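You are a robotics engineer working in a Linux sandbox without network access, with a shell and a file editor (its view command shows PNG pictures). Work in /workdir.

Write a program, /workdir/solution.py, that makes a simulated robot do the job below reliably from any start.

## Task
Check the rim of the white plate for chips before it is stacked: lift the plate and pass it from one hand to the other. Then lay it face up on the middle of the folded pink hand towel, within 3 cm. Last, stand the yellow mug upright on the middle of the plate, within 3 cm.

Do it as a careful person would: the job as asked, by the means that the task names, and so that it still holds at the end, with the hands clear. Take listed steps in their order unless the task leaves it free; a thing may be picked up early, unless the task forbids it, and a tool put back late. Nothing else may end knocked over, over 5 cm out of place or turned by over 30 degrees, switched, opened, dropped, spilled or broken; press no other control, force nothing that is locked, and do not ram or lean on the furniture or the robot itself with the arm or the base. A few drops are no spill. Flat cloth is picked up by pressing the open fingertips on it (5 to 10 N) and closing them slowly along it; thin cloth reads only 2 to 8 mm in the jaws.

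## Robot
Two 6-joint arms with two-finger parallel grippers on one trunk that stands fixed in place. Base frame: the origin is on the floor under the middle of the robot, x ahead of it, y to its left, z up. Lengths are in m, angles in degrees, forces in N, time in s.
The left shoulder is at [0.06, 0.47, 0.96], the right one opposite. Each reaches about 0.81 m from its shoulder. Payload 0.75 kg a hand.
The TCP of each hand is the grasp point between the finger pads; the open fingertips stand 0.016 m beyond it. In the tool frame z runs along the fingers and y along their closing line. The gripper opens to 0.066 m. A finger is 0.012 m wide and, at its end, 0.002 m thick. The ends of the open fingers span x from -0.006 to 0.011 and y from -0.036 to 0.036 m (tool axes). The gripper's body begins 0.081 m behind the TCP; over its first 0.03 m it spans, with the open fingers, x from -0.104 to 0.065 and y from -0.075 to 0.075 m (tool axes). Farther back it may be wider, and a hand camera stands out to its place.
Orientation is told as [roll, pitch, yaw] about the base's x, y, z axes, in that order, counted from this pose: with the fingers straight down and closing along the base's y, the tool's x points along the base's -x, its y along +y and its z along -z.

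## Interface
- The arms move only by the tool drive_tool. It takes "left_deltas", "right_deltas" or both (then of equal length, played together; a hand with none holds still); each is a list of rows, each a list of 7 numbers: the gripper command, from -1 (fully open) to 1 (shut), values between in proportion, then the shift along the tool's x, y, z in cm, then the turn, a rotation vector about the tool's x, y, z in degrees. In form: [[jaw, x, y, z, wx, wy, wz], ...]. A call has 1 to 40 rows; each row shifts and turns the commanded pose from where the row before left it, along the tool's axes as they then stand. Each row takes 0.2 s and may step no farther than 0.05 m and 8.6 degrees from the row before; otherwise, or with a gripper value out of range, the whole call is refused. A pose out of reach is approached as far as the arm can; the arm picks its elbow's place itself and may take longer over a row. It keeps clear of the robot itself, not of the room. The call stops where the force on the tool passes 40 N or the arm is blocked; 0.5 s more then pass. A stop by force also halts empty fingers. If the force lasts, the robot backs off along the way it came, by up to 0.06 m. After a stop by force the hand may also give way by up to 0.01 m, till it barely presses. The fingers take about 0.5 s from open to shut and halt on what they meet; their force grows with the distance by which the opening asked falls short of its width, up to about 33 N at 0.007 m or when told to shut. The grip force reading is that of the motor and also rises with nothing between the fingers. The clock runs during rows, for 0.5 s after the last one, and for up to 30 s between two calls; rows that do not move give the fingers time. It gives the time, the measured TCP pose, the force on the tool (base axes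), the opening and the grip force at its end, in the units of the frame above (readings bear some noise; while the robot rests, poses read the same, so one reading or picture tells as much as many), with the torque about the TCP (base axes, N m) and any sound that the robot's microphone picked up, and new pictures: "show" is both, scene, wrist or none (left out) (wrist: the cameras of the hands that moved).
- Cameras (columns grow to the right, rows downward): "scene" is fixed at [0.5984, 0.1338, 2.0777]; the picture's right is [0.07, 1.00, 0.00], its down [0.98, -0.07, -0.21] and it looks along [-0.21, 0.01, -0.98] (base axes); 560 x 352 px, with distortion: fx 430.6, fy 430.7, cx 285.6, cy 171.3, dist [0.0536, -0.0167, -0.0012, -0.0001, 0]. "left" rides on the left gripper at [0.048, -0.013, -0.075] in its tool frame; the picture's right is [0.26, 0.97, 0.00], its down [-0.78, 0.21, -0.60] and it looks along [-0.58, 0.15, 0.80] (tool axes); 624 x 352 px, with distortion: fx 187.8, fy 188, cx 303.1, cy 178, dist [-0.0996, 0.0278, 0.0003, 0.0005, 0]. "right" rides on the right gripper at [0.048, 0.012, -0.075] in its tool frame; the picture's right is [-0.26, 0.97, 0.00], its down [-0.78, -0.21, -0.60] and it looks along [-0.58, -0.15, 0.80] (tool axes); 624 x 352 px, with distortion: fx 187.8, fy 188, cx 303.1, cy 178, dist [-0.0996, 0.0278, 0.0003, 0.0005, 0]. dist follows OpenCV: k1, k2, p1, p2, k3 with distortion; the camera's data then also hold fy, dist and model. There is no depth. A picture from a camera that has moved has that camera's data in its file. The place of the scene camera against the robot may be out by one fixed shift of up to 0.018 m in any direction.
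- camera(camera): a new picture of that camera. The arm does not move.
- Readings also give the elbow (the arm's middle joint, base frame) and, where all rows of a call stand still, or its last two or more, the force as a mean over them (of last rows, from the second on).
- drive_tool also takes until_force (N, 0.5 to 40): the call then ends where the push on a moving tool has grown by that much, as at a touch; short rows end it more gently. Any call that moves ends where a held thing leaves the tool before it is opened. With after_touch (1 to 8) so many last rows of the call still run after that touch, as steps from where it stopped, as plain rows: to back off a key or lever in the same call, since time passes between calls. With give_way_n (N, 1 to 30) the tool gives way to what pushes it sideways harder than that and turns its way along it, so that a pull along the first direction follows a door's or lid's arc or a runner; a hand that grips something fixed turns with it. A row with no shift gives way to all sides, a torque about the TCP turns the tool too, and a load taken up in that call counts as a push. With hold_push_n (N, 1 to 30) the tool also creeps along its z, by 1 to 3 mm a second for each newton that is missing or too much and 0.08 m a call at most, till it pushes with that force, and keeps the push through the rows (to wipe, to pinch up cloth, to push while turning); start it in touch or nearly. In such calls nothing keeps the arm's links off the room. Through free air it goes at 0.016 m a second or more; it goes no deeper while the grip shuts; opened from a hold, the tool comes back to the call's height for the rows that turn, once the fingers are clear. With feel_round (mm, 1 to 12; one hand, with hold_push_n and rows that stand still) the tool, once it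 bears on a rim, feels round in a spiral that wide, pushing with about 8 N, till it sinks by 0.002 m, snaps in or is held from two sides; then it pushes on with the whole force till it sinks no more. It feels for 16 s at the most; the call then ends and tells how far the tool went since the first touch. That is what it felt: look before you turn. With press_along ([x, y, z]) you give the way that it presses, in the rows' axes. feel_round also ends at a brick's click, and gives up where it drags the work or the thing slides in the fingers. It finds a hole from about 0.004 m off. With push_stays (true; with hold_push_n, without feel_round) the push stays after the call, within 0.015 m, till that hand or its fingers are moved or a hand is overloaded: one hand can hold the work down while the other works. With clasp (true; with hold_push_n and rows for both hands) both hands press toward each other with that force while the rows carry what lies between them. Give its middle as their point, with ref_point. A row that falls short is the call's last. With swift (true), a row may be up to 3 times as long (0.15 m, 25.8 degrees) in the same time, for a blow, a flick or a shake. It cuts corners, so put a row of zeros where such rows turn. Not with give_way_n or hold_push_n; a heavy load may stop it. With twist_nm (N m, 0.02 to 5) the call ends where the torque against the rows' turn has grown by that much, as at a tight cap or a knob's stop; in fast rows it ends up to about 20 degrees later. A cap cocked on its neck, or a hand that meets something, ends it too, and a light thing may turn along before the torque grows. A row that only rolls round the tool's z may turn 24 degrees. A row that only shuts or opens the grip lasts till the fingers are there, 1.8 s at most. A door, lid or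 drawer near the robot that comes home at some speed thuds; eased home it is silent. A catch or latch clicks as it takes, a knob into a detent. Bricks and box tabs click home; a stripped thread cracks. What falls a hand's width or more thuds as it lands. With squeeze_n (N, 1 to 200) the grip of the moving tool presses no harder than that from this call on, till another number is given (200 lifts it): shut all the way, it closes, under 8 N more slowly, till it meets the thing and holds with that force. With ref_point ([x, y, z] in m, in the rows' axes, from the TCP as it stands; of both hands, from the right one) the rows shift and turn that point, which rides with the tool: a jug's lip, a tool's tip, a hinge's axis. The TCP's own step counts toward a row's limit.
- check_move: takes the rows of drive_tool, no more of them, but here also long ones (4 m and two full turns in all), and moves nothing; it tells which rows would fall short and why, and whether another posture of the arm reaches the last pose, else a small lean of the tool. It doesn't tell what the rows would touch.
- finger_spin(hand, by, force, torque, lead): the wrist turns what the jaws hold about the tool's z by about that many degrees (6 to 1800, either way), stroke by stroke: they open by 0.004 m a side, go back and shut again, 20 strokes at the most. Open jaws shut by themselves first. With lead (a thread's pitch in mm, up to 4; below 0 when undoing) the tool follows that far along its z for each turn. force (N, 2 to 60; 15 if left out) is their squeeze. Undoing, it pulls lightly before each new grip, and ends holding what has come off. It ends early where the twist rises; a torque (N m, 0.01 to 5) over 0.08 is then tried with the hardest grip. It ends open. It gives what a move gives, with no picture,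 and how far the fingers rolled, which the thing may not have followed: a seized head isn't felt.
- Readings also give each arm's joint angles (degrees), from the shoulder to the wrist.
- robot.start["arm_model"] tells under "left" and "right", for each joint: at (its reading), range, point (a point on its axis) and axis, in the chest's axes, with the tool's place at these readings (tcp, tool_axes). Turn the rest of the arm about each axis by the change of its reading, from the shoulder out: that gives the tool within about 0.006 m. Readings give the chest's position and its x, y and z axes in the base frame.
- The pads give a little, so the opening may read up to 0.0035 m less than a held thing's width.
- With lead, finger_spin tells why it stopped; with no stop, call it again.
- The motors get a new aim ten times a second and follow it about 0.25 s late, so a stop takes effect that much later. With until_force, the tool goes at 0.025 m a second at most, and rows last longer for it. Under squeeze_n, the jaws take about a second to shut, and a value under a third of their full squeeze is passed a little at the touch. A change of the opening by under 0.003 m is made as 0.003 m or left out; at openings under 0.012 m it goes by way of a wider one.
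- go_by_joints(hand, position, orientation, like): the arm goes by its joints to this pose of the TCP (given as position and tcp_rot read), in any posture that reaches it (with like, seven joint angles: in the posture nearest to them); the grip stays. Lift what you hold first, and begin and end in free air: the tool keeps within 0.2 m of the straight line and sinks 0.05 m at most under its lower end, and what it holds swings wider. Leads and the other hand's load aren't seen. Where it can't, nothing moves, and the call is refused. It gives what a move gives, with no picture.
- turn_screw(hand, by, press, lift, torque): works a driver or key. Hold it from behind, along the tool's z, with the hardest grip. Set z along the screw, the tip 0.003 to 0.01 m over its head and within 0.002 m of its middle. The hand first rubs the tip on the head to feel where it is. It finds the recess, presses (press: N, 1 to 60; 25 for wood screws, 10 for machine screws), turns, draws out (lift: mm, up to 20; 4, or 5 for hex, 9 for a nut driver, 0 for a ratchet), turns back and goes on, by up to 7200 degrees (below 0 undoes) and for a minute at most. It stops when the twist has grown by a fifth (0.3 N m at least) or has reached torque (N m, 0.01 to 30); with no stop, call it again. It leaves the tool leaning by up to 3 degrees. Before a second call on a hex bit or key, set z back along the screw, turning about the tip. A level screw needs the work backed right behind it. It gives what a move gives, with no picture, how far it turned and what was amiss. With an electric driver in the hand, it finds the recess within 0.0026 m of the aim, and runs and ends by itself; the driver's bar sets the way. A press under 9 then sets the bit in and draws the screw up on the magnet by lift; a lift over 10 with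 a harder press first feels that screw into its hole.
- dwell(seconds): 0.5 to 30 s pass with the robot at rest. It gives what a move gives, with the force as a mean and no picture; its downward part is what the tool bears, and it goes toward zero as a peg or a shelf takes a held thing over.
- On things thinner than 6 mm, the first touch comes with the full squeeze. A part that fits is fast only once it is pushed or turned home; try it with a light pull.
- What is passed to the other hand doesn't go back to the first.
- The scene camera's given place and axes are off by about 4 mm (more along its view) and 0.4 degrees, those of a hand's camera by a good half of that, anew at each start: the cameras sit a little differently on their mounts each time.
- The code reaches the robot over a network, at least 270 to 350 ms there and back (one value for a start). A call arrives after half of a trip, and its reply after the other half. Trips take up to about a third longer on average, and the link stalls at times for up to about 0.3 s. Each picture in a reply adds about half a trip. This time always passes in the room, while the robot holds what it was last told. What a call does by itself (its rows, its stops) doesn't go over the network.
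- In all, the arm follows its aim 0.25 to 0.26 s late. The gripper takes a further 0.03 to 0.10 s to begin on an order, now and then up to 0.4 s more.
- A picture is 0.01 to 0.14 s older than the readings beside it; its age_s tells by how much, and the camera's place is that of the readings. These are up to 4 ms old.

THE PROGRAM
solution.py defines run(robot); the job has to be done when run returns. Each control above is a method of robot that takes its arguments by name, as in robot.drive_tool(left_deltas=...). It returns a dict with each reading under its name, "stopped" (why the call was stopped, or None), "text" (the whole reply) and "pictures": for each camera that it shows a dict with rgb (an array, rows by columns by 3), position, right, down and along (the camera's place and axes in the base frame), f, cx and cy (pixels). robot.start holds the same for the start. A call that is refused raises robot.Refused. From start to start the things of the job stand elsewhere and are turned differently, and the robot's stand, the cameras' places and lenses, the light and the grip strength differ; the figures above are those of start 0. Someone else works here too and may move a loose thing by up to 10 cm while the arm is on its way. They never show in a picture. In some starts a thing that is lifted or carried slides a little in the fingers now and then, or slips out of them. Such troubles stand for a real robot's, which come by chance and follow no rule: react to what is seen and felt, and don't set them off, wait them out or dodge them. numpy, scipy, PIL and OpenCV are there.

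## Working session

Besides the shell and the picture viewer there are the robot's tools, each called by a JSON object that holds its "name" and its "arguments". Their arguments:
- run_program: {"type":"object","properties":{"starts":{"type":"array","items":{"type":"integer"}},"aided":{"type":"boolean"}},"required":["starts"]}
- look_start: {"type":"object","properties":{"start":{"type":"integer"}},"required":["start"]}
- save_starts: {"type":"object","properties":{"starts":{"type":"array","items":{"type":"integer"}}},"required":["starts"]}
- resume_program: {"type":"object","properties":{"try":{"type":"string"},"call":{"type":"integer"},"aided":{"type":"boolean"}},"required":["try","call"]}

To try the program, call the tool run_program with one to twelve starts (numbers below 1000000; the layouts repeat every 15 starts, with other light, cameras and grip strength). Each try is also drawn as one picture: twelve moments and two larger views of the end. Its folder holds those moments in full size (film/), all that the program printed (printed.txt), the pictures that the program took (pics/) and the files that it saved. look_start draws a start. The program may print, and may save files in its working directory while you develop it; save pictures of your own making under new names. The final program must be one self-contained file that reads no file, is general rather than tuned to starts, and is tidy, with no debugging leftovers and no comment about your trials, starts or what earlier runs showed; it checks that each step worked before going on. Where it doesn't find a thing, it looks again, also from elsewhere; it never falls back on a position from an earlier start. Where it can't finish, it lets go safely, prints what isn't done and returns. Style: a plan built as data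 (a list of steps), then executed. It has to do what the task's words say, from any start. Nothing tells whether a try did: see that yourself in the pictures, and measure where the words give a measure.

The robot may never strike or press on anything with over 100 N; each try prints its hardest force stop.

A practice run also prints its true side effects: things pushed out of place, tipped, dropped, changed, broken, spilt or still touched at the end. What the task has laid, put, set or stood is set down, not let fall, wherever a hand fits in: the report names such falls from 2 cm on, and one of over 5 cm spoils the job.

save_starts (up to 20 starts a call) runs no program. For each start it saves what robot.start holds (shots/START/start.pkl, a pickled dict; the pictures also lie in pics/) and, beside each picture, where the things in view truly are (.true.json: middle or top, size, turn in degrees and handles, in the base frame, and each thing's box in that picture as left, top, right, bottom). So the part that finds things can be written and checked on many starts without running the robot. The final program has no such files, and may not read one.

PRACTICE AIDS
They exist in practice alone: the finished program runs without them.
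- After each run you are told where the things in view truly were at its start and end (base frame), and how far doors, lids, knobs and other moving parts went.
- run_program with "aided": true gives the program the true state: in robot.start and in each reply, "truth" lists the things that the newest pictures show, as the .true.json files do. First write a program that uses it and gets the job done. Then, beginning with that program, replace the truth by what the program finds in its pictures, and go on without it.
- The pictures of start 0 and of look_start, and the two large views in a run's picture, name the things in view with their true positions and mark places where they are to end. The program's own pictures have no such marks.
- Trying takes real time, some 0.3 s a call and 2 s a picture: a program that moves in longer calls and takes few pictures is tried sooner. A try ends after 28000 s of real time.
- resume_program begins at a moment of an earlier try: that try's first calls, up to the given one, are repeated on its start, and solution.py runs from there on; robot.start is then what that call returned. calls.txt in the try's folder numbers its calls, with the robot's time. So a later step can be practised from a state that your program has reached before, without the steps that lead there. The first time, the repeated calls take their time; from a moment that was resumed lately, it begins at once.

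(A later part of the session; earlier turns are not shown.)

{"name": "run_program", "arguments": {"starts": [4810,123,117], "aided": true}}

```text
start 4810: the program ran to its end; ended at 138 s after 100 calls; force stops 0; side effects: none; picture: runs/023_start4810/film.png
truly, at the start (base frame, m): plate middle [0.51, 0.27, 0.967], turned -90.0 degrees; folded hand towel middle [0.448, -0.01, 0.888], turned 24.0 degrees; mug middle [0.452, -0.255, 0.908], turned -90.0 degrees; mug middle [0.51, 0.251, 0.908], turned -90.0 degrees
truly, at the end (base frame, m): plate middle [0.458, 0.002, 0.917], turned -124.0 degrees; folded hand towel middle [0.452, -0.005, 0.882], turned 25.0 degrees; mug middle [0.456, 0.011, 0.958], turned -52.0 degrees; mug middle [0.47, 0.531, 0.908], turned -90.0 degrees; mug middle [0.51, 0.251, 0.908], turned -90.0 degrees; press stud middle [0.64, -0.458, 0.866], turned -90.0 degrees; press stud middle [0.64, -0.522, 0.866], turned -90.0 degrees; press stud middle [0.647, -0.49, 0.866], turned -90.0 degrees; stud press lever middle [0.704, -0.67, 1.127], turned to -0.0 degrees (shut 0.0, open 28.0); rolled socks middle [0.636, -0.32, 0.883]; press stud middle [0.662, -0.514, 0.866], turned -90.0 degrees; stud tray middle [0.67, -0.49, 0.866], turned -90.0 degrees; press stud middle [0.676, -0.479, 0.866], turned -90.0 degrees; press stud middle [0.676, -0.497, 0.866], turned -90.0 degrees; press stud middle [0.678, -0.53, 0.866], turned -90.0 degrees
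truly, parts that move: left bench drawer slides from 0 (shut) to 328 (open) mm: 0 at the start, 0 to 0 on the way, 0 at the end; battery tester contact arm turns from 0 (shut) to 95 (open) degrees: 95 at the start, 95 to 95 on the way, 95 at the end; battery tester test button slides from 0 (shut) to 2 (open) mm: -0 at the start, -0 to -0 on the way, -0 at the end; middle bench drawer slides from 0 (shut) to 328 (open) mm: 0 at the start, 0 to 0 on the way, 0 at the end; stud press lever turns from 0 (shut) to 28 (open) degrees: -0 at the start, -0 to -0 on the way, -0 at the end
The plate lies 1.6 cm from the towel's middle, the mug stands 2.7 cm from the plate's middle.
the mug stands off the plate's middle
Done.

start 123: the program ran to its end; ended at 132 s after 95 calls; force stops 0; side effects: none; picture: runs/023_start123/film.png
truly, at the start (base frame, m): plate middle [0.51, 0.32, 0.967], turned -90.0 degrees; folded hand towel middle [0.455, 0.055, 0.888], turned -172.0 degrees; mug middle [0.492, -0.306, 0.908], turned -90.0 degrees; mug middle [0.47, 0.581, 0.908], turned -90.0 degrees; curtain rings drawer middle [0.02, -0.684, 1.019], slid to 0.0 (shut 0.0, open 0.117); stud press lever middle [0.704, -0.62, 1.127], turned to -0.0 degrees (shut 0.0, open 28.0); press stud middle [0.64, -0.472, 0.866], turned -90.0 degrees
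truly, at the end (base frame, m): plate middle [0.461, 0.057, 0.917], turned -106.0 degrees; folded hand towel middle [0.455, 0.055, 0.883], turned -172.0 degrees; mug middle [0.454, 0.056, 0.958], turned -34.0 degrees; mug middle [0.47, 0.581, 0.908], turned -90.0 degrees; mug middle [0.51, 0.301, 0.908], turned -90.0 degrees; stud press lever middle [0.704, -0.62, 1.127], turned to -0.0 degrees (shut 0.0, open 28.0); curtain rings drawer middle [0.02, -0.684, 1.019], slid to 0.0 (shut 0.0, open 0.117); press stud middle [0.64, -0.472, 0.866], turned -90.0 degrees; press stud middle [0.64, -0.408, 0.866], turned -90.0 degrees; press stud middle [0.647, -0.44, 0.866], turned -90.0 degrees; press stud middle [0.662, -0.464, 0.866], turned -90.0 degrees; stud tray middle [0.67, -0.44, 0.866], turned -90.0 degrees; press stud middle [0.676, -0.447, 0.866], turned -90.0 degrees; press stud middle [0.678, -0.48, 0.866], turned -90.0 degrees; press stud middle [0.676, -0.429, 0.866], turned -90.0 degrees; rolled socks middle [0.636, -0.27, 0.883]
truly, parts that move: curtain rings drawer slides from 0 (shut) to 117 (open) mm: 0 at the start, 0 to 0 on the way, 0 at the end; stud press lever turns from 0 (shut) to 28 (open) degrees: -0 at the start, -0 to -0 on the way, -0 at the end; left bench drawer slides from 0 (shut) to 328 (open) mm: 0 at the start, 0 to 0 on the way, 0 at the end; battery tester contact arm turns from 0 (shut) to 95 (open) degrees: 95 at the start, 95 to 95 on the way, 95 at the end; middle bench drawer slides from 0 (shut) to 328 (open) mm: 0 at the start, 0 to 0 on the way, 0 at the end; battery tester test button slides from 0 (shut) to 2 (open) mm: -0 at the start, -0 to -0 on the way, -0 at the end
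The plate lies 1.0 cm from the towel's middle, the mug stands 2.4 cm from the plate's middle.
Done.

start 117: the program ran to its end; ended at 131 s after 96 calls; force stops 0; side effects: none; picture: runs/023_start117/film.png
truly, at the start (base frame, m): plate middle [0.51, 0.27, 0.967], turned -90.0 degrees; folded hand towel middle [0.47, -0.046, 0.888], turned 105.0 degrees; mug middle [0.456, -0.298, 0.908], turned -90.0 degrees; mug middle [0.51, 0.251, 0.908], turned -90.0 degrees; press stud middle [0.64, -0.458, 0.866], turned -90.0 degrees
truly, at the end (base frame, m): plate middle [0.473, -0.042, 0.917], turned -121.0 degrees; folded hand towel middle [0.47, -0.046, 0.883], turned 105.0 degrees; mug middle [0.481, -0.058, 0.958], turned -76.0 degrees; mug middle [0.47, 0.531, 0.908], turned -90.0 degrees; mug middle [0.51, 0.251, 0.908], turned -90.0 degrees; press stud middle [0.64, -0.458, 0.866], turned -90.0 degrees; press stud middle [0.64, -0.522, 0.866], turned -90.0 degrees; press stud middle [0.647, -0.49, 0.866], turned -90.0 degrees; stud press lever middle [0.704, -0.67, 1.127], turned to -0.0 degrees (shut 0.0, open 28.0); rolled socks middle [0.636, -0.32, 0.883]; press stud middle [0.662, -0.514, 0.866], turned -90.0 degrees; stud tray middle [0.67, -0.49, 0.866], turned -90.0 degrees; press stud middle [0.676, -0.479, 0.866], turned -90.0 degrees; press stud middle [0.676, -0.497, 0.866], turned -90.0 degrees; press stud middle [0.678, -0.53, 0.866], turned -90.0 degrees
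truly, parts that move: left bench drawer slides from 0 (shut) to 328 (open) mm: 0 at the start, 0 to 0 on the way, 0 at the end; battery tester contact arm turns from 0 (shut) to 95 (open) degrees: 95 at the start, 95 to 95 on the way, 95 at the end; battery tester test button slides from 0 (shut) to 2 (open) mm: -0 at the start, -0 to -0 on the way, -0 at the end; middle bench drawer slides from 0 (shut) to 328 (open) mm: 0 at the start, 0 to 0 on the way, 0 at the end; curtain rings drawer slides from 0 (shut) to 117 (open) mm: 0 at the start, 0 to 0 on the way, 0 at the end; stud press lever turns from 0 (shut) to 28 (open) degrees: -0 at the start, -0 to -0 on the way, -0 at the end
The plate lies 0.5 cm from the towel's middle, the mug stands 1.5 cm from the plate's middle.
Done.
```

```bash
cd /workdir/dev && cp final_v1.py ../solution.py; for s in 4810 123 117; do echo == $s; awk '/STEP stand/{f=1} f' ../runs/023_start$s/trace.txt | grep -v -E "# (mug on plate|handle|plate |glaze|mug|offset|stray)" | sed 's/ F\[[^ ]*//' | cut -c1-110; done
```

```text
== 4810
   # STEP stand the mug on the plate
70 cam scene P[0.456,0.002,0.924]y-124.0t0 M[0.392,-0.225,0.961]y-98.0t7
   # lean 0
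71 dr r 105.0 [0.3729,-0.182,1.0393] [4.1,-23.6,40.4] [3,2,-11] 0.0062 33.1 [-2,100,5,59,-2] 
   # lean 0
72 dr r 107.7 [0.389,-0.0122,1.0526] [4.1,-25.5,52.1] [-13,-17,-12] 0.0062 33.1 [24,61,4,69,-1] 
73 cam right P[0.456,0.002,0.924]y-124.0t0 M[0.418,-0.046,1.023]y-87.0t7
   # spot [-2.04  -1.036 -5.528] [ 1.639 -3.501] 0.333
   # lean 2
74 dr r 110.3 [0.4166,0.0253,1.0378] [4.0,-27.1,52.1] [-16,-22,-13] 0.0062 33.5 [36,46,4,72,0] 
75 cam right P[0.456,0.002,0.924]y-124.0t0 M[0.445,-0.008,1.007]y-87.0t9
   # lean 0
76 dr r 112.5 [0.4181,0.028,1.0109] [4.1,-25.5,52.0] [1,2,4] 0.0062 33.1 [37,48,4,70,0] 
77 cam right P[0.456,0.002,0.924]y-124.0t0 M[0.446,-0.007,0.98]y-87.0t7
78 dr r 114.6 [0.4192,0.0282,1.0025] [4.1,-25.4,51.9] [1,3,5] 0.006 33.5 [37,49,4,68,0] 
79 cam right P[0.456,0.002,0.924]y-124.0t0 M[0.447,-0.007,0.97]y-87.0t7
80 dr r 116.3 [0.4195,0.0281,0.998] [4.1,-25.3,51.8] [2,4,4] 0.006 32.7 [37,50,4,68,0] 
81 cam right P[0.456,0.002,0.924]y-124.0t0 M[0.447,-0.006,0.967]y-87.0t7
82 dr r 118.0 [0.4185,0.0293,0.9927] [4.2,-25.4,51.9] [7,11,5] 0.006 32.6 [37,51,4,67,0] 
83 cam right P[0.456,0.002,0.921]y-124.0t0 M[0.448,-0.005,0.964]y-86.0t8
84 dr r 119.6 [0.4179,0.0298,0.9897] [4.3,-25.4,51.9] [5,9,9] 0.0054 32.8 [37,52,4,66,-1] 
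85 cam right P[0.456,0.002,0.92]y-124.0t0 M[0.452,-0.002,0.965]y-79.0t12
86 dr r 121.3 [0.4177,0.0302,0.9874] [4.2,-25.7,52.1] [4,9,11] 0.0044 32.7 [37,52,4,65,-1] 
87 cam right P[0.457,0.002,0.918]y-124.0t0 M[0.453,0.001,0.963]y-76.0t15
88 dr r 122.9 [0.4179,0.0292,0.9843] [4.1,-25.7,52.1] [3,6,9] 0.004 33.2 [37,53,4,64,-1] 
89 cam right P[0.457,0.002,0.918]y-124.0t0 M[0.453,0.0,0.963]y-74.0t17
90 dr r 124.5 [0.4176,0.0297,0.9845] [4.1,-26.0,52.2] [0,2,7] 0.0036 32.8 [37,54,4,64,-1] 
91 cam right P[0.458,0.002,0.918]y-124.0t0 M[0.452,0.001,0.963]y-74.0t18
92 dr r 127.0 [0.4197,0.0283,0.981] [3.4,-26.0,52.8] [4,5,7] 0.0596 0.1 [37,54,4,63,-1] 
93 cam right P[0.458,0.002,0.919]y-124.0t0 M[0.457,0.005,0.962]y-56.0t14
94 dr r 130.3 [0.4215,0.0315,1.0356] [4.3,-28.3,52.2] [0,0,-8] 0.0596 0.1 [37,45,4,70,-1] 
95 cam right P[0.458,0.002,0.917]y-124.0t0 M[0.456,0.011,0.958]y-52.0t0
96 dr r 133.1 [0.3943,-0.0167,1.1032] [4.4,-29.2,52.0] [14,20,8] 0.0596 0.1 [23,54,5,73,-1] 
97 cam right P[0.458,0.002,0.917]y-124.0t0 M[0.456,0.011,0.958]y-52.0t0
98 go r 135.9 [0.3364,-0.4688,1.1436] [0.2,-3.9,0.4] [12,0,8] 0.0596 0.1 [-16,91,0,101,0] 
99 cam scene P[0.458,0.002,0.917]y-124.0t0 M[0.456,0.011,0.958]y-52.0t0
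100 cam scene P[0.458,0.002,0.917]y-124.0t0 M[0.456,0.011,0.958]y-52.0t0
The plate lies 1.6 cm from the towel's middle, the mug stands 2.7 cm from the plate's middle.
the mug stands off the plate's middle
Done.
== 123
   # STEP stand the mug on the plate
65 cam scene P[0.461,0.057,0.924]y-107.0t0 M[0.47,-0.171,0.959]y-82.0t6
   # lean 0
66 dr r 99.4 [0.4469,-0.1252,1.0389] [2.4,-24.2,40.7] [-3,-4,-9] 0.006 28.2 [15,77,3,64,-1] 
   # lean 2
67 dr r 102.1 [0.392,0.0366,1.0512] [2.9,-27.5,55.3] [-16,-23,-13] 0.006 28.1 [34,45,3,73,0] 
68 cam right P[0.461,0.057,0.924]y-107.0t0 M[0.428,0.001,1.022]y-68.0t8
   # spot [ 4.099  1.721 -5.348] [-2.487 -0.448] 0.358
   # lean 12
69 dr r 104.7 [0.4181,0.0692,1.0457] [3.9,-37.7,54.3] [1,2,4] 0.006 27.9 [37,46,4,60,-1] 
70 cam right P[0.461,0.057,0.924]y-107.0t0 M[0.456,0.039,1.015]y-67.0t18
   # lean 9
71 dr r 107.0 [0.421,0.0717,1.0123] [3.6,-34.8,54.3] [-9,-13,-5] 0.006 28.1 [40,46,4,60,-1] 
72 cam right P[0.461,0.057,0.924]y-107.0t0 M[0.458,0.04,0.981]y-67.0t15
73 dr r 109.0 [0.4225,0.0739,1.0071] [3.6,-34.8,54.3] [2,2,4] 0.006 28.0 [40,46,4,59,-1] 
74 cam right P[0.461,0.057,0.924]y-107.0t0 M[0.459,0.042,0.977]y-67.0t15
75 dr r 110.6 [0.4224,0.0734,0.9991] [3.6,-34.5,54.2] [3,5,4] 0.006 28.0 [40,47,4,58,-1] 
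76 cam right P[0.461,0.057,0.924]y-107.0t0 M[0.458,0.042,0.968]y-67.0t15
77 dr r 112.3 [0.4214,0.0751,0.9951] [3.8,-34.8,54.4] [10,14,8] 0.0061 28.3 [40,48,4,57,-1] 
78 cam right P[0.461,0.057,0.921]y-107.0t0 M[0.457,0.043,0.965]y-68.0t13
79 dr r 113.9 [0.4205,0.0754,0.9916] [3.8,-34.7,54.4] [8,13,6] 0.006 28.6 [40,48,4,56,-1] 
80 cam right P[0.461,0.057,0.919]y-107.0t0 M[0.456,0.043,0.963]y-68.0t13
81 dr r 115.6 [0.4196,0.0759,0.9893] [3.8,-35.0,54.6] [9,15,8] 0.0058 27.9 [40,50,4,55,-1] 
82 cam right P[0.461,0.057,0.917]y-107.0t0 M[0.455,0.044,0.961]y-68.0t15
83 dr r 117.2 [0.419,0.0769,0.9865] [3.8,-35.2,54.6] [11,18,10] 0.0058 28.0 [40,50,4,54,-1] 
84 cam right P[0.461,0.057,0.915]y-107.0t0 M[0.455,0.046,0.959]y-68.0t16
85 dr r 118.9 [0.4192,0.0771,0.9857] [3.8,-35.5,54.6] [7,12,10] 0.0057 28.1 [40,51,4,54,-1] 
86 cam right P[0.461,0.057,0.915]y-107.0t0 M[0.455,0.046,0.959]y-68.0t16
87 dr r 121.3 [0.4207,0.0752,0.9851] [3.1,-35.2,55.3] [-6,-8,1] 0.0601 0.0 [40,51,4,54,-2] 
88 cam right P[0.461,0.057,0.918]y-107.0t0 M[0.457,0.051,0.961]y-39.0t12
89 dr r 124.5 [0.4241,0.0774,1.0335] [4.0,-39.2,54.4] [2,4,-7] 0.0601 0.0 [38,46,4,56,-2] 
90 cam right P[0.461,0.057,0.917]y-106.0t0 M[0.454,0.056,0.958]y-34.0t0
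91 dr r 127.2 [0.3974,0.0299,1.1061] [4.1,-40.5,54.3] [15,20,6] 0.0601 0.0 [24,56,5,59,-2] 
92 cam right P[0.461,0.057,0.917]y-106.0t0 M[0.454,0.056,0.958]y-34.0t0
93 go r 129.9 [0.3358,-0.4684,1.1433] [0.2,-3.7,0.4] [13,1,8] 0.0601 0.0 [-16,91,0,101,0] 
94 cam scene P[0.461,0.057,0.917]y-106.0t0 M[0.454,0.056,0.958]y-34.0t0
95 cam scene P[0.461,0.057,0.917]y-106.0t0 M[0.454,0.056,0.958]y-34.0t0
The plate lies 1.0 cm from the towel's middle, the mug stands 2.4 cm from the plate's middle.
Done.
== 117
   # STEP stand the mug on the plate
68 cam scene P[0.473,-0.043,0.923]y-121.0t0 M[0.458,-0.26,0.961]y-95.0t3
   # lean 0
69 dr r 100.9 [0.4418,-0.2121,1.0373] [-1.3,-15.2,34.2] [-4,-2,-12] 0.0042 33.1 [10,83,-2,72,1] 
   # lean 0
70 dr r 103.6 [0.4038,-0.0457,1.0498] [-1.3,-16.5,51.3] [-16,-20,-14] 0.0042 33.3 [28,54,-1,82,0] 
71 cam right P[0.473,-0.043,0.923]y-121.0t0 M[0.436,-0.084,1.026]y-77.0t3
   # spot [  8.069 -10.328 -10.544] [-1.214  2.687] 0.358
   # lean 5
72 dr r 106.3 [0.4414,-0.0239,1.0355] [-1.4,-20.9,49.9] [-19,-22,-12] 0.0042 33.2 [35,46,-2,79,0] 
73 cam right P[0.473,-0.043,0.923]y-121.0t0 M[0.475,-0.062,1.012]y-78.0t7
   # lean 2
74 dr r 108.7 [0.4462,-0.0211,1.0061] [-1.4,-18.5,49.7] [-12,-13,-6] 0.0042 32.8 [38,46,-2,78,0] 
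75 cam right P[0.473,-0.043,0.923]y-121.0t0 M[0.478,-0.06,0.983]y-79.0t4
76 dr r 110.5 [0.4481,-0.019,1.0029] [-1.4,-19.1,49.7] [3,5,5] 0.0042 33.5 [38,46,-2,77,0] 
77 cam right P[0.473,-0.043,0.923]y-121.0t0 M[0.48,-0.058,0.979]y-79.0t5
78 dr r 112.0 [0.448,-0.0193,0.9961] [-1.4,-18.8,49.7] [5,7,4] 0.0042 33.3 [38,47,-2,76,0] 
79 cam right P[0.473,-0.043,0.923]y-121.0t0 M[0.48,-0.058,0.972]y-79.0t5
80 dr r 113.8 [0.4481,-0.0196,0.9895] [-1.4,-18.6,49.7] [7,8,6] 0.0042 33.6 [38,48,-2,75,0] 
81 cam right P[0.473,-0.043,0.923]y-121.0t0 M[0.48,-0.058,0.966]y-79.0t4
82 dr r 115.5 [0.4485,-0.0188,0.9891] [-1.4,-18.9,49.7] [5,7,5] 0.0042 33.0 [38,49,-1,74,0] 
83 cam right P[0.473,-0.043,0.923]y-121.0t0 M[0.48,-0.057,0.966]y-79.0t5
84 dr r 117.2 [0.4479,-0.0183,0.9861] [-1.3,-19.1,49.7] [6,9,6] 0.0042 32.9 [38,50,-1,74,0] 
85 cam right P[0.473,-0.043,0.921]y-121.0t0 M[0.479,-0.057,0.964]y-79.0t4
86 dr r 118.8 [0.4473,-0.0175,0.9846] [-1.1,-19.3,49.7] [4,6,4] 0.0042 33.2 [38,50,-1,73,0] 
87 cam right P[0.473,-0.042,0.921]y-121.0t0 M[0.478,-0.057,0.964]y-79.0t4
88 dr r 121.2 [0.4481,-0.0184,0.9833] [-1.2,-19.1,49.7] [-13,-14,-4] 0.0602 0.0 [38,50,-1,73,0] 
89 cam right P[0.473,-0.042,0.917]y-121.0t0 M[0.481,-0.058,0.958]y-76.0t0
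90 dr r 124.3 [0.4507,-0.0169,1.0384] [-2.1,-23.6,50.1] [0,-1,-9] 0.0602 0.1 [36,44,-2,76,0] 
91 cam right P[0.473,-0.042,0.917]y-121.0t0 M[0.481,-0.058,0.958]y-76.0t0
92 dr r 126.9 [0.4123,-0.0558,1.1113] [-2.2,-24.9,50.1] [17,19,11] 0.0602 0.0 [22,52,-2,80,1] 
93 cam right P[0.473,-0.042,0.917]y-121.0t0 M[0.481,-0.058,0.958]y-76.0t0
94 go r 129.4 [0.3357,-0.4697,1.1445] [0.0,-4.0,-0.1] [13,0,8] 0.0602 0.0 [-16,91,0,101,0] 
95 cam scene P[0.473,-0.042,0.917]y-121.0t0 M[0.481,-0.058,0.958]y-76.0t0
96 cam scene P[0.473,-0.042,0.917]y-121.0t0 M[0.481,-0.058,0.958]y-76.0t0
The plate lies 0.5 cm from the towel's middle, the mug stands 1.5 cm from the plate's middle.
Done.
```

```bash
cd /workdir && cmp solution.py runs/022_start124/solution.py && echo "identical to the tested clean file"; grep -n -i -E "DBG|open\(|pickle|truth|_Proxy" solution.py; grep -n "#" solution.py; tail -36 solution.py
```

```text
identical to the tested clean file
14:# Sizes of the things (m, degrees).
30:# The hands and how they work (m, degrees).
46:# Points on the outside of the gripper's body and of its nearly shut fingers (tool axes).
56:# ---------------------------------------------------------------- geometry
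115:# ---------------------------------------------------------------- pictures
373:# ---------------------------------------------------------------- the arms
525:# ---------------------------------------------------------------- grips
589:# ---------------------------------------------------------------- the job
606:    # Looking
676:    # Room for the hand
701:    # The plate
809:    # The mug
904:    # After trouble
                    (release_mug if self.plate_laid else release_plate)(arm)


@dataclass(frozen=True)
class Step:
    name: str
    act: Callable[[Job], None]
    done: Callable[[Job], bool]


PLAN = [
    Step("find the plate, the towel and the mug", Job.survey, lambda job: job.perch is not None),
    Step("lift the plate", Job.lift_plate, lambda job: job.plate_laid or job.left.holds() or job.right.holds()),
    Step("pass the plate to the other hand", Job.pass_plate, lambda job: job.passed),
    Step("lay the plate on the towel", Job.lay_plate, lambda job: job.plate_laid),
    Step("fetch the mug", Job.fetch_mug, lambda job: job.mug_stood or job.right.holds()),
    Step("stand the mug on the plate", Job.stand_mug, lambda job: job.mug_stood),
]


def run(robot):
    """Carries out the first step of the plan that isn't done, till all are."""
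    job, tries = Job(robot), Counter()
    while step := next((step for step in PLAN if not step.done(job)), None):
        job.retries = tries[step]
        tries[step] += 1
        if tries[step] > TRIES:
            job.let_go()
            print("Not done:", "; ".join(rest.name for rest in PLAN[PLAN.index(step):] if not rest.done(job)))
            return
        try:
            step.act(job)
        except (Trouble, robot.Refused) as trouble:
            print(f"{step.name}: {trouble}")
            job.draw_back()
    print("Done.")
```

{"name": "run_program", "arguments": {"starts": [150000,260011,370008,480004,590015,700011]}}

```text
start 150000: the program ran to its end; ended at 132 s after 91 calls; force stops 0; side effects: none; picture: runs/024_start150000/film.png
truly, at the start (base frame, m): plate middle [0.56, 0.27, 0.967], turned -90.0 degrees; folded hand towel middle [0.476, 0.07, 0.888], turned -174.0 degrees; mug middle [0.462, -0.3, 0.908], turned -90.0 degrees; thimbles drawer middle [0.07, -0.734, 1.103], slid to 0.0 (shut 0.0, open 0.117); mug middle [0.52, 0.531, 0.908], turned -90.0 degrees; chalk drawer middle [-0.03, -0.734, 1.103], slid to 0.0 (shut 0.0, open 0.117); toggles drawer middle [-0.03, -0.734, 1.019], slid to 0.0 (shut 0.0, open 0.117)
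truly, at the end (base frame, m): plate middle [0.485, 0.068, 0.919], turned -107.0 degrees; folded hand towel middle [0.476, 0.071, 0.883], turned -174.0 degrees; mug middle [0.485, 0.05, 0.959], turned -60.0 degrees; mug middle [0.52, 0.531, 0.908], turned -90.0 degrees; thimbles drawer middle [0.07, -0.734, 1.103], slid to 0.0 (shut 0.0, open 0.117); mug middle [0.56, 0.251, 0.908], turned -90.0 degrees; curtain rings drawer middle [0.07, -0.734, 1.019], slid to 0.0 (shut 0.0, open 0.117)
truly, parts that move: thimbles drawer slides from 0 (shut) to 117 (open) mm: 0 at the start, 0 to 0 on the way, 0 at the end; chalk drawer slides from 0 (shut) to 117 (open) mm: 0 at the start, 0 to 0 on the way, 0 at the end; toggles drawer slides from 0 (shut) to 117 (open) mm: 0 at the start, 0 to 0 on the way, 0 at the end; left bench drawer slides from 0 (shut) to 328 (open) mm: 0 at the start, 0 to 0 on the way, 0 at the end; battery tester contact arm turns from 0 (shut) to 95 (open) degrees: 95 at the start, 95 to 95 on the way, 95 at the end; middle bench drawer slides from 0 (shut) to 328 (open) mm: 0 at the start, 0 to 0 on the way, 0 at the end; battery tester test button slides from 0 (shut) to 2 (open) mm: -0 at the start, -0 to -0 on the way, -0 at the end; curtain rings drawer slides from 0 (shut) to 117 (open) mm: 0 at the start, 0 to 0 on the way, 0 at the end
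The plate lies 1.2 cm from the towel's middle, the mug stands 1.5 cm from the plate's middle.
Done.

start 260011: the program ran to its end; ended at 122 s after 82 calls; force stops 0; side effects: none; picture: runs/024_start260011/film.png
truly, at the start (base frame, m): plate middle [0.56, 0.27, 0.967], turned -90.0 degrees; folded hand towel middle [0.48, 0.055, 0.888], turned 168.0 degrees; mug middle [0.479, -0.273, 0.908], turned -90.0 degrees; mug middle [0.52, 0.531, 0.908], turned -90.0 degrees
truly, at the end (base frame, m): plate middle [0.482, 0.06, 0.918], turned -115.0 degrees; folded hand towel middle [0.48, 0.055, 0.883], turned 168.0 degrees; mug middle [0.48, 0.057, 0.959], turned -47.0 degrees; mug middle [0.52, 0.531, 0.908], turned -90.0 degrees; mug middle [0.56, 0.251, 0.908], turned -90.0 degrees
truly, parts that move: left bench drawer slides from 0 (shut) to 328 (open) mm: 0 at the start, 0 to 0 on the way, 0 at the end; battery tester contact arm turns from 0 (shut) to 95 (open) degrees: 95 at the start, 95 to 95 on the way, 95 at the end; battery tester test button slides from 0 (shut) to 2 (open) mm: -0 at the start, -0 to -0 on the way, -0 at the end; middle bench drawer slides from 0 (shut) to 328 (open) mm: 0 at the start, 0 to 0 on the way, 0 at the end
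The plate lies 1.0 cm from the towel's middle, the mug stands 1.9 cm from the plate's middle.
Done.

start 370008: the program ran to its end; ended at 129 s after 92 calls; force stops 0; side effects: none; picture: runs/024_start370008/film.png
truly, at the start (base frame, m): plate middle [0.51, 0.32, 0.967], turned -90.0 degrees; folded hand towel middle [0.455, 0.055, 0.888], turned -172.0 degrees; mug middle [0.492, -0.306, 0.908], turned -90.0 degrees; mug middle [0.51, 0.301, 0.908], turned -90.0 degrees
truly, at the end (base frame, m): plate middle [0.452, 0.055, 0.918], turned -108.0 degrees; folded hand towel middle [0.455, 0.055, 0.883], turned -172.0 degrees; mug middle [0.45, 0.038, 0.959], turned -48.0 degrees; mug middle [0.47, 0.581, 0.908], turned -90.0 degrees; mug middle [0.51, 0.301, 0.908], turned -90.0 degrees; stud press lever middle [0.704, -0.62, 1.127], turned to -0.0 degrees (shut 0.0, open 28.0); press stud middle [0.64, -0.472, 0.866], turned -90.0 degrees; press stud middle [0.64, -0.408, 0.866], turned -90.0 degrees; press stud middle [0.647, -0.44, 0.866], turned -90.0 degrees; press stud middle [0.662, -0.464, 0.866], turned -90.0 degrees; stud tray middle [0.67, -0.44, 0.866], turned -90.0 degrees; press stud middle [0.676, -0.447, 0.866], turned -90.0 degrees; press stud middle [0.678, -0.48, 0.866], turned -90.0 degrees; press stud middle [0.676, -0.429, 0.866], turned -90.0 degrees; rolled socks middle [0.636, -0.27, 0.883]; press stud middle [0.69, -0.465, 0.866], turned -90.0 degrees
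truly, parts that move: stud press lever turns from 0 (shut) to 28 (open) degrees: -0 at the start, -0 to -0 on the way, -0 at the end; left bench drawer slides from 0 (shut) to 328 (open) mm: 0 at the start, 0 to 0 on the way, 0 at the end; battery tester contact arm turns from 0 (shut) to 95 (open) degrees: 95 at the start, 95 to 95 on the way, 95 at the end; middle bench drawer slides from 0 (shut) to 328 (open) mm: 0 at the start, 0 to 0 on the way, 0 at the end; battery tester test button slides from 0 (shut) to 2 (open) mm: -0 at the start, -0 to -0 on the way, -0 at the end
The plate lies 0.3 cm from the towel's middle, the mug stands 1.6 cm from the plate's middle.
Done.

start 480004: the program ran to its end; ended at 135 s after 89 calls; force stops 0; side effects: none; picture: runs/024_start480004/film.png
truly, at the start (base frame, m): plate middle [0.46, 0.22, 0.967], turned -90.0 degrees; folded hand towel middle [0.396, -0.128, 0.888], turned 84.0 degrees; mug middle [0.51, -0.53, 0.908], turned -90.0 degrees; mug middle [0.46, 0.201, 0.908], turned -90.0 degrees
truly, at the end (base frame, m): plate middle [0.402, -0.131, 0.916], turned -122.0 degrees; folded hand towel middle [0.401, -0.123, 0.882], turned 85.0 degrees; mug middle [0.418, -0.132, 0.957], turned -38.0 degrees; mug middle [0.42, 0.481, 0.908], turned -90.0 degrees; felt pad middle [0.452, -0.784, 1.301], turned -101.0 degrees; rolled socks middle [0.586, -0.37, 0.883]; mug middle [0.46, 0.201, 0.908], turned -90.0 degrees; press stud middle [0.597, -0.54, 0.866], turned -90.0 degrees; press stud middle [0.59, -0.572, 0.866], turned -90.0 degrees; felt pads drawer middle [0.47, -0.805, 1.311], slid to 0.0 (shut 0.0, open 0.105); press stud middle [0.612, -0.564, 0.866], turned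 -90.0 degrees; stud tray middle [0.62, -0.54, 0.866], turned -90.0 degrees; stud press lever middle [0.654, -0.72, 1.127], turned to -0.0 degrees (shut 0.0, open 28.0); press stud middle [0.628, -0.58, 0.866], turned -90.0 degrees; press stud middle [0.649, -0.512, 0.866], turned -90.0 degrees; press stud middle [0.64, -0.565, 0.866], turned -90.0 degrees
truly, parts that move: left bench drawer slides from 0 (shut) to 328 (open) mm: 0 at the start, 0 to 0 on the way, 0 at the end; battery tester contact arm turns from 0 (shut) to 95 (open) degrees: 95 at the start, 95 to 95 on the way, 95 at the end; battery tester test button slides from 0 (shut) to 2 (open) mm: -0 at the start, -0 to -0 on the way, -0 at the end; middle bench drawer slides from 0 (shut) to 328 (open) mm: 0 at the start, 0 to 0 on the way, 0 at the end; felt pads drawer slides from 0 (shut) to 105 (open) mm: 0 at the start, 0 to 0 on the way, 0 at the end; stud press lever turns from 0 (shut) to 28 (open) degrees: -0 at the start, -0 to -0 on the way, -0 at the end
The plate lies 1.1 cm from the towel's middle, the mug stands 1.4 cm from the plate's middle.
Done.

start 590015: the program ran to its end; ended at 129 s after 93 calls; force stops 0; side effects: none; picture: runs/024_start590015/film.png
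truly, at the start (base frame, m): plate middle [0.51, 0.27, 0.967], turned -90.0 degrees; folded hand towel middle [0.478, -0.077, 0.888], turned 121.0 degrees; mug middle [0.38, -0.408, 0.908], turned -90.0 degrees; mug middle [0.51, 0.251, 0.908], turned -90.0 degrees
truly, at the end (base frame, m): plate middle [0.472, -0.06, 0.916], turned -113.0 degrees; folded hand towel middle [0.478, -0.077, 0.882], turned 121.0 degrees; mug middle [0.467, -0.069, 0.957], turned -75.0 degrees; mug middle [0.47, 0.531, 0.908], turned -90.0 degrees; mug middle [0.51, 0.251, 0.908], turned -90.0 degrees; thimbles drawer middle [0.02, -0.734, 1.103], slid to 0.0 (shut 0.0, open 0.117); grey thread drawer middle [0.02, -0.734, 1.187], slid to 0.0 (shut 0.0, open 0.117); stud press lever middle [0.704, -0.67, 1.127], turned to -0.0 degrees (shut 0.0, open 28.0); rolled socks middle [0.635, -0.32, 0.883]; curtain rings drawer middle [0.02, -0.734, 1.019], slid to 0.0 (shut 0.0, open 0.117); stud tray middle [0.67, -0.49, 0.866], turned -90.0 degrees
truly, parts that move: left bench drawer slides from 0 (shut) to 328 (open) mm: 0 at the start, 0 to 0 on the way, 0 at the end; battery tester contact arm turns from 0 (shut) to 95 (open) degrees: 95 at the start, 95 to 95 on the way, 95 at the end; battery tester test button slides from 0 (shut) to 2 (open) mm: -0 at the start, -0 to -0 on the way, -0 at the end; middle bench drawer slides from 0 (shut) to 328 (open) mm: 0 at the start, 0 to 0 on the way, 0 at the end; right bench drawer slides from 0 (shut) to 328 (open) mm: 0 at the start, 0 to 0 on the way, 0 at the end; grey thread drawer slides from 0 (shut) to 117 (open) mm: 0 at the start, 0 to 0 on the way, 0 at the end; thimbles drawer slides from 0 (shut) to 117 (open) mm: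 0 at the start, 0 to 0 on the way, 0 at the end; curtain rings drawer slides from 0 (shut) to 117 (open) mm: 0 at the start, 0 to 0 on the way, 0 at the end
The plate lies 1.8 cm from the towel's middle, the mug stands 1.0 cm from the plate's middle.
Done.

start 700011: the program ran to its end; ended at 147 s after 100 calls; force stops 0; side effects: none; picture: runs/024_start700011/film.png
truly, at the start (base frame, m): plate middle [0.46, 0.27, 0.967], turned -90.0 degrees; folded hand towel middle [0.39, -0.029, 0.888], turned -110.0 degrees; mug middle [0.51, -0.45, 0.908], turned -90.0 degrees; mug middle [0.46, 0.251, 0.908], turned -90.0 degrees; rechargeable battery middle [0.613, -0.106, 0.871], turned 17.0 degrees
truly, at the end (base frame, m): plate middle [0.394, -0.024, 0.917], turned -109.0 degrees; folded hand towel middle [0.39, -0.028, 0.882], turned -110.0 degrees; mug middle [0.403, -0.036, 0.958], turned -42.0 degrees; mug middle [0.42, 0.531, 0.908], turned -90.0 degrees; mug middle [0.46, 0.251, 0.908], turned -90.0 degrees; press stud middle [0.59, -0.458, 0.866], turned -90.0 degrees; stud press lever middle [0.654, -0.67, 1.127], turned to -0.0 degrees (shut 0.0, open 28.0); press stud middle [0.59, -0.522, 0.866], turned -90.0 degrees; press stud middle [0.597, -0.49, 0.866], turned -90.0 degrees; rolled socks middle [0.585, -0.32, 0.883]; press stud middle [0.612, -0.514, 0.866], turned -90.0 degrees; stud tray middle [0.62, -0.49, 0.866], turned -90.0 degrees; press stud middle [0.626, -0.479, 0.866], turned -90.0 degrees; press stud middle [0.626, -0.497, 0.866], turned -90.0 degrees; press stud middle [0.627, -0.53, 0.866], turned -90.0 degrees; press stud middle [0.64, -0.443, 0.866], turned -90.0 degrees
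truly, parts that move: left bench drawer slides from 0 (shut) to 328 (open) mm: 0 at the start, 0 to 0 on the way, 0 at the end; battery tester contact arm turns from 0 (shut) to 95 (open) degrees: 95 at the start, 95 to 95 on the way, 95 at the end; battery tester test button slides from 0 (shut) to 2 (open) mm: -0 at the start, -0 to -0 on the way, -0 at the end; middle bench drawer slides from 0 (shut) to 328 (open) mm: 0 at the start, 0 to 0 on the way, 0 at the end; stud press lever turns from 0 (shut) to 28 (open) degrees: -0 at the start, -0 to -0 on the way, -0 at the end
fetch the mug: the right hand's camera doesn't show the mug's rim
The plate lies 0.7 cm from the towel's middle, the mug stands 1.2 cm from the plate's middle.
Done.
```

```bash
cd /workdir && cmp solution.py dev/final_v1.py && echo same && python3 -m py_compile solution.py && wc -l solution.py && grep -nE "open\(|truth|imwrite|pickle" solution.py
```

```text
same
963 solution.py
```

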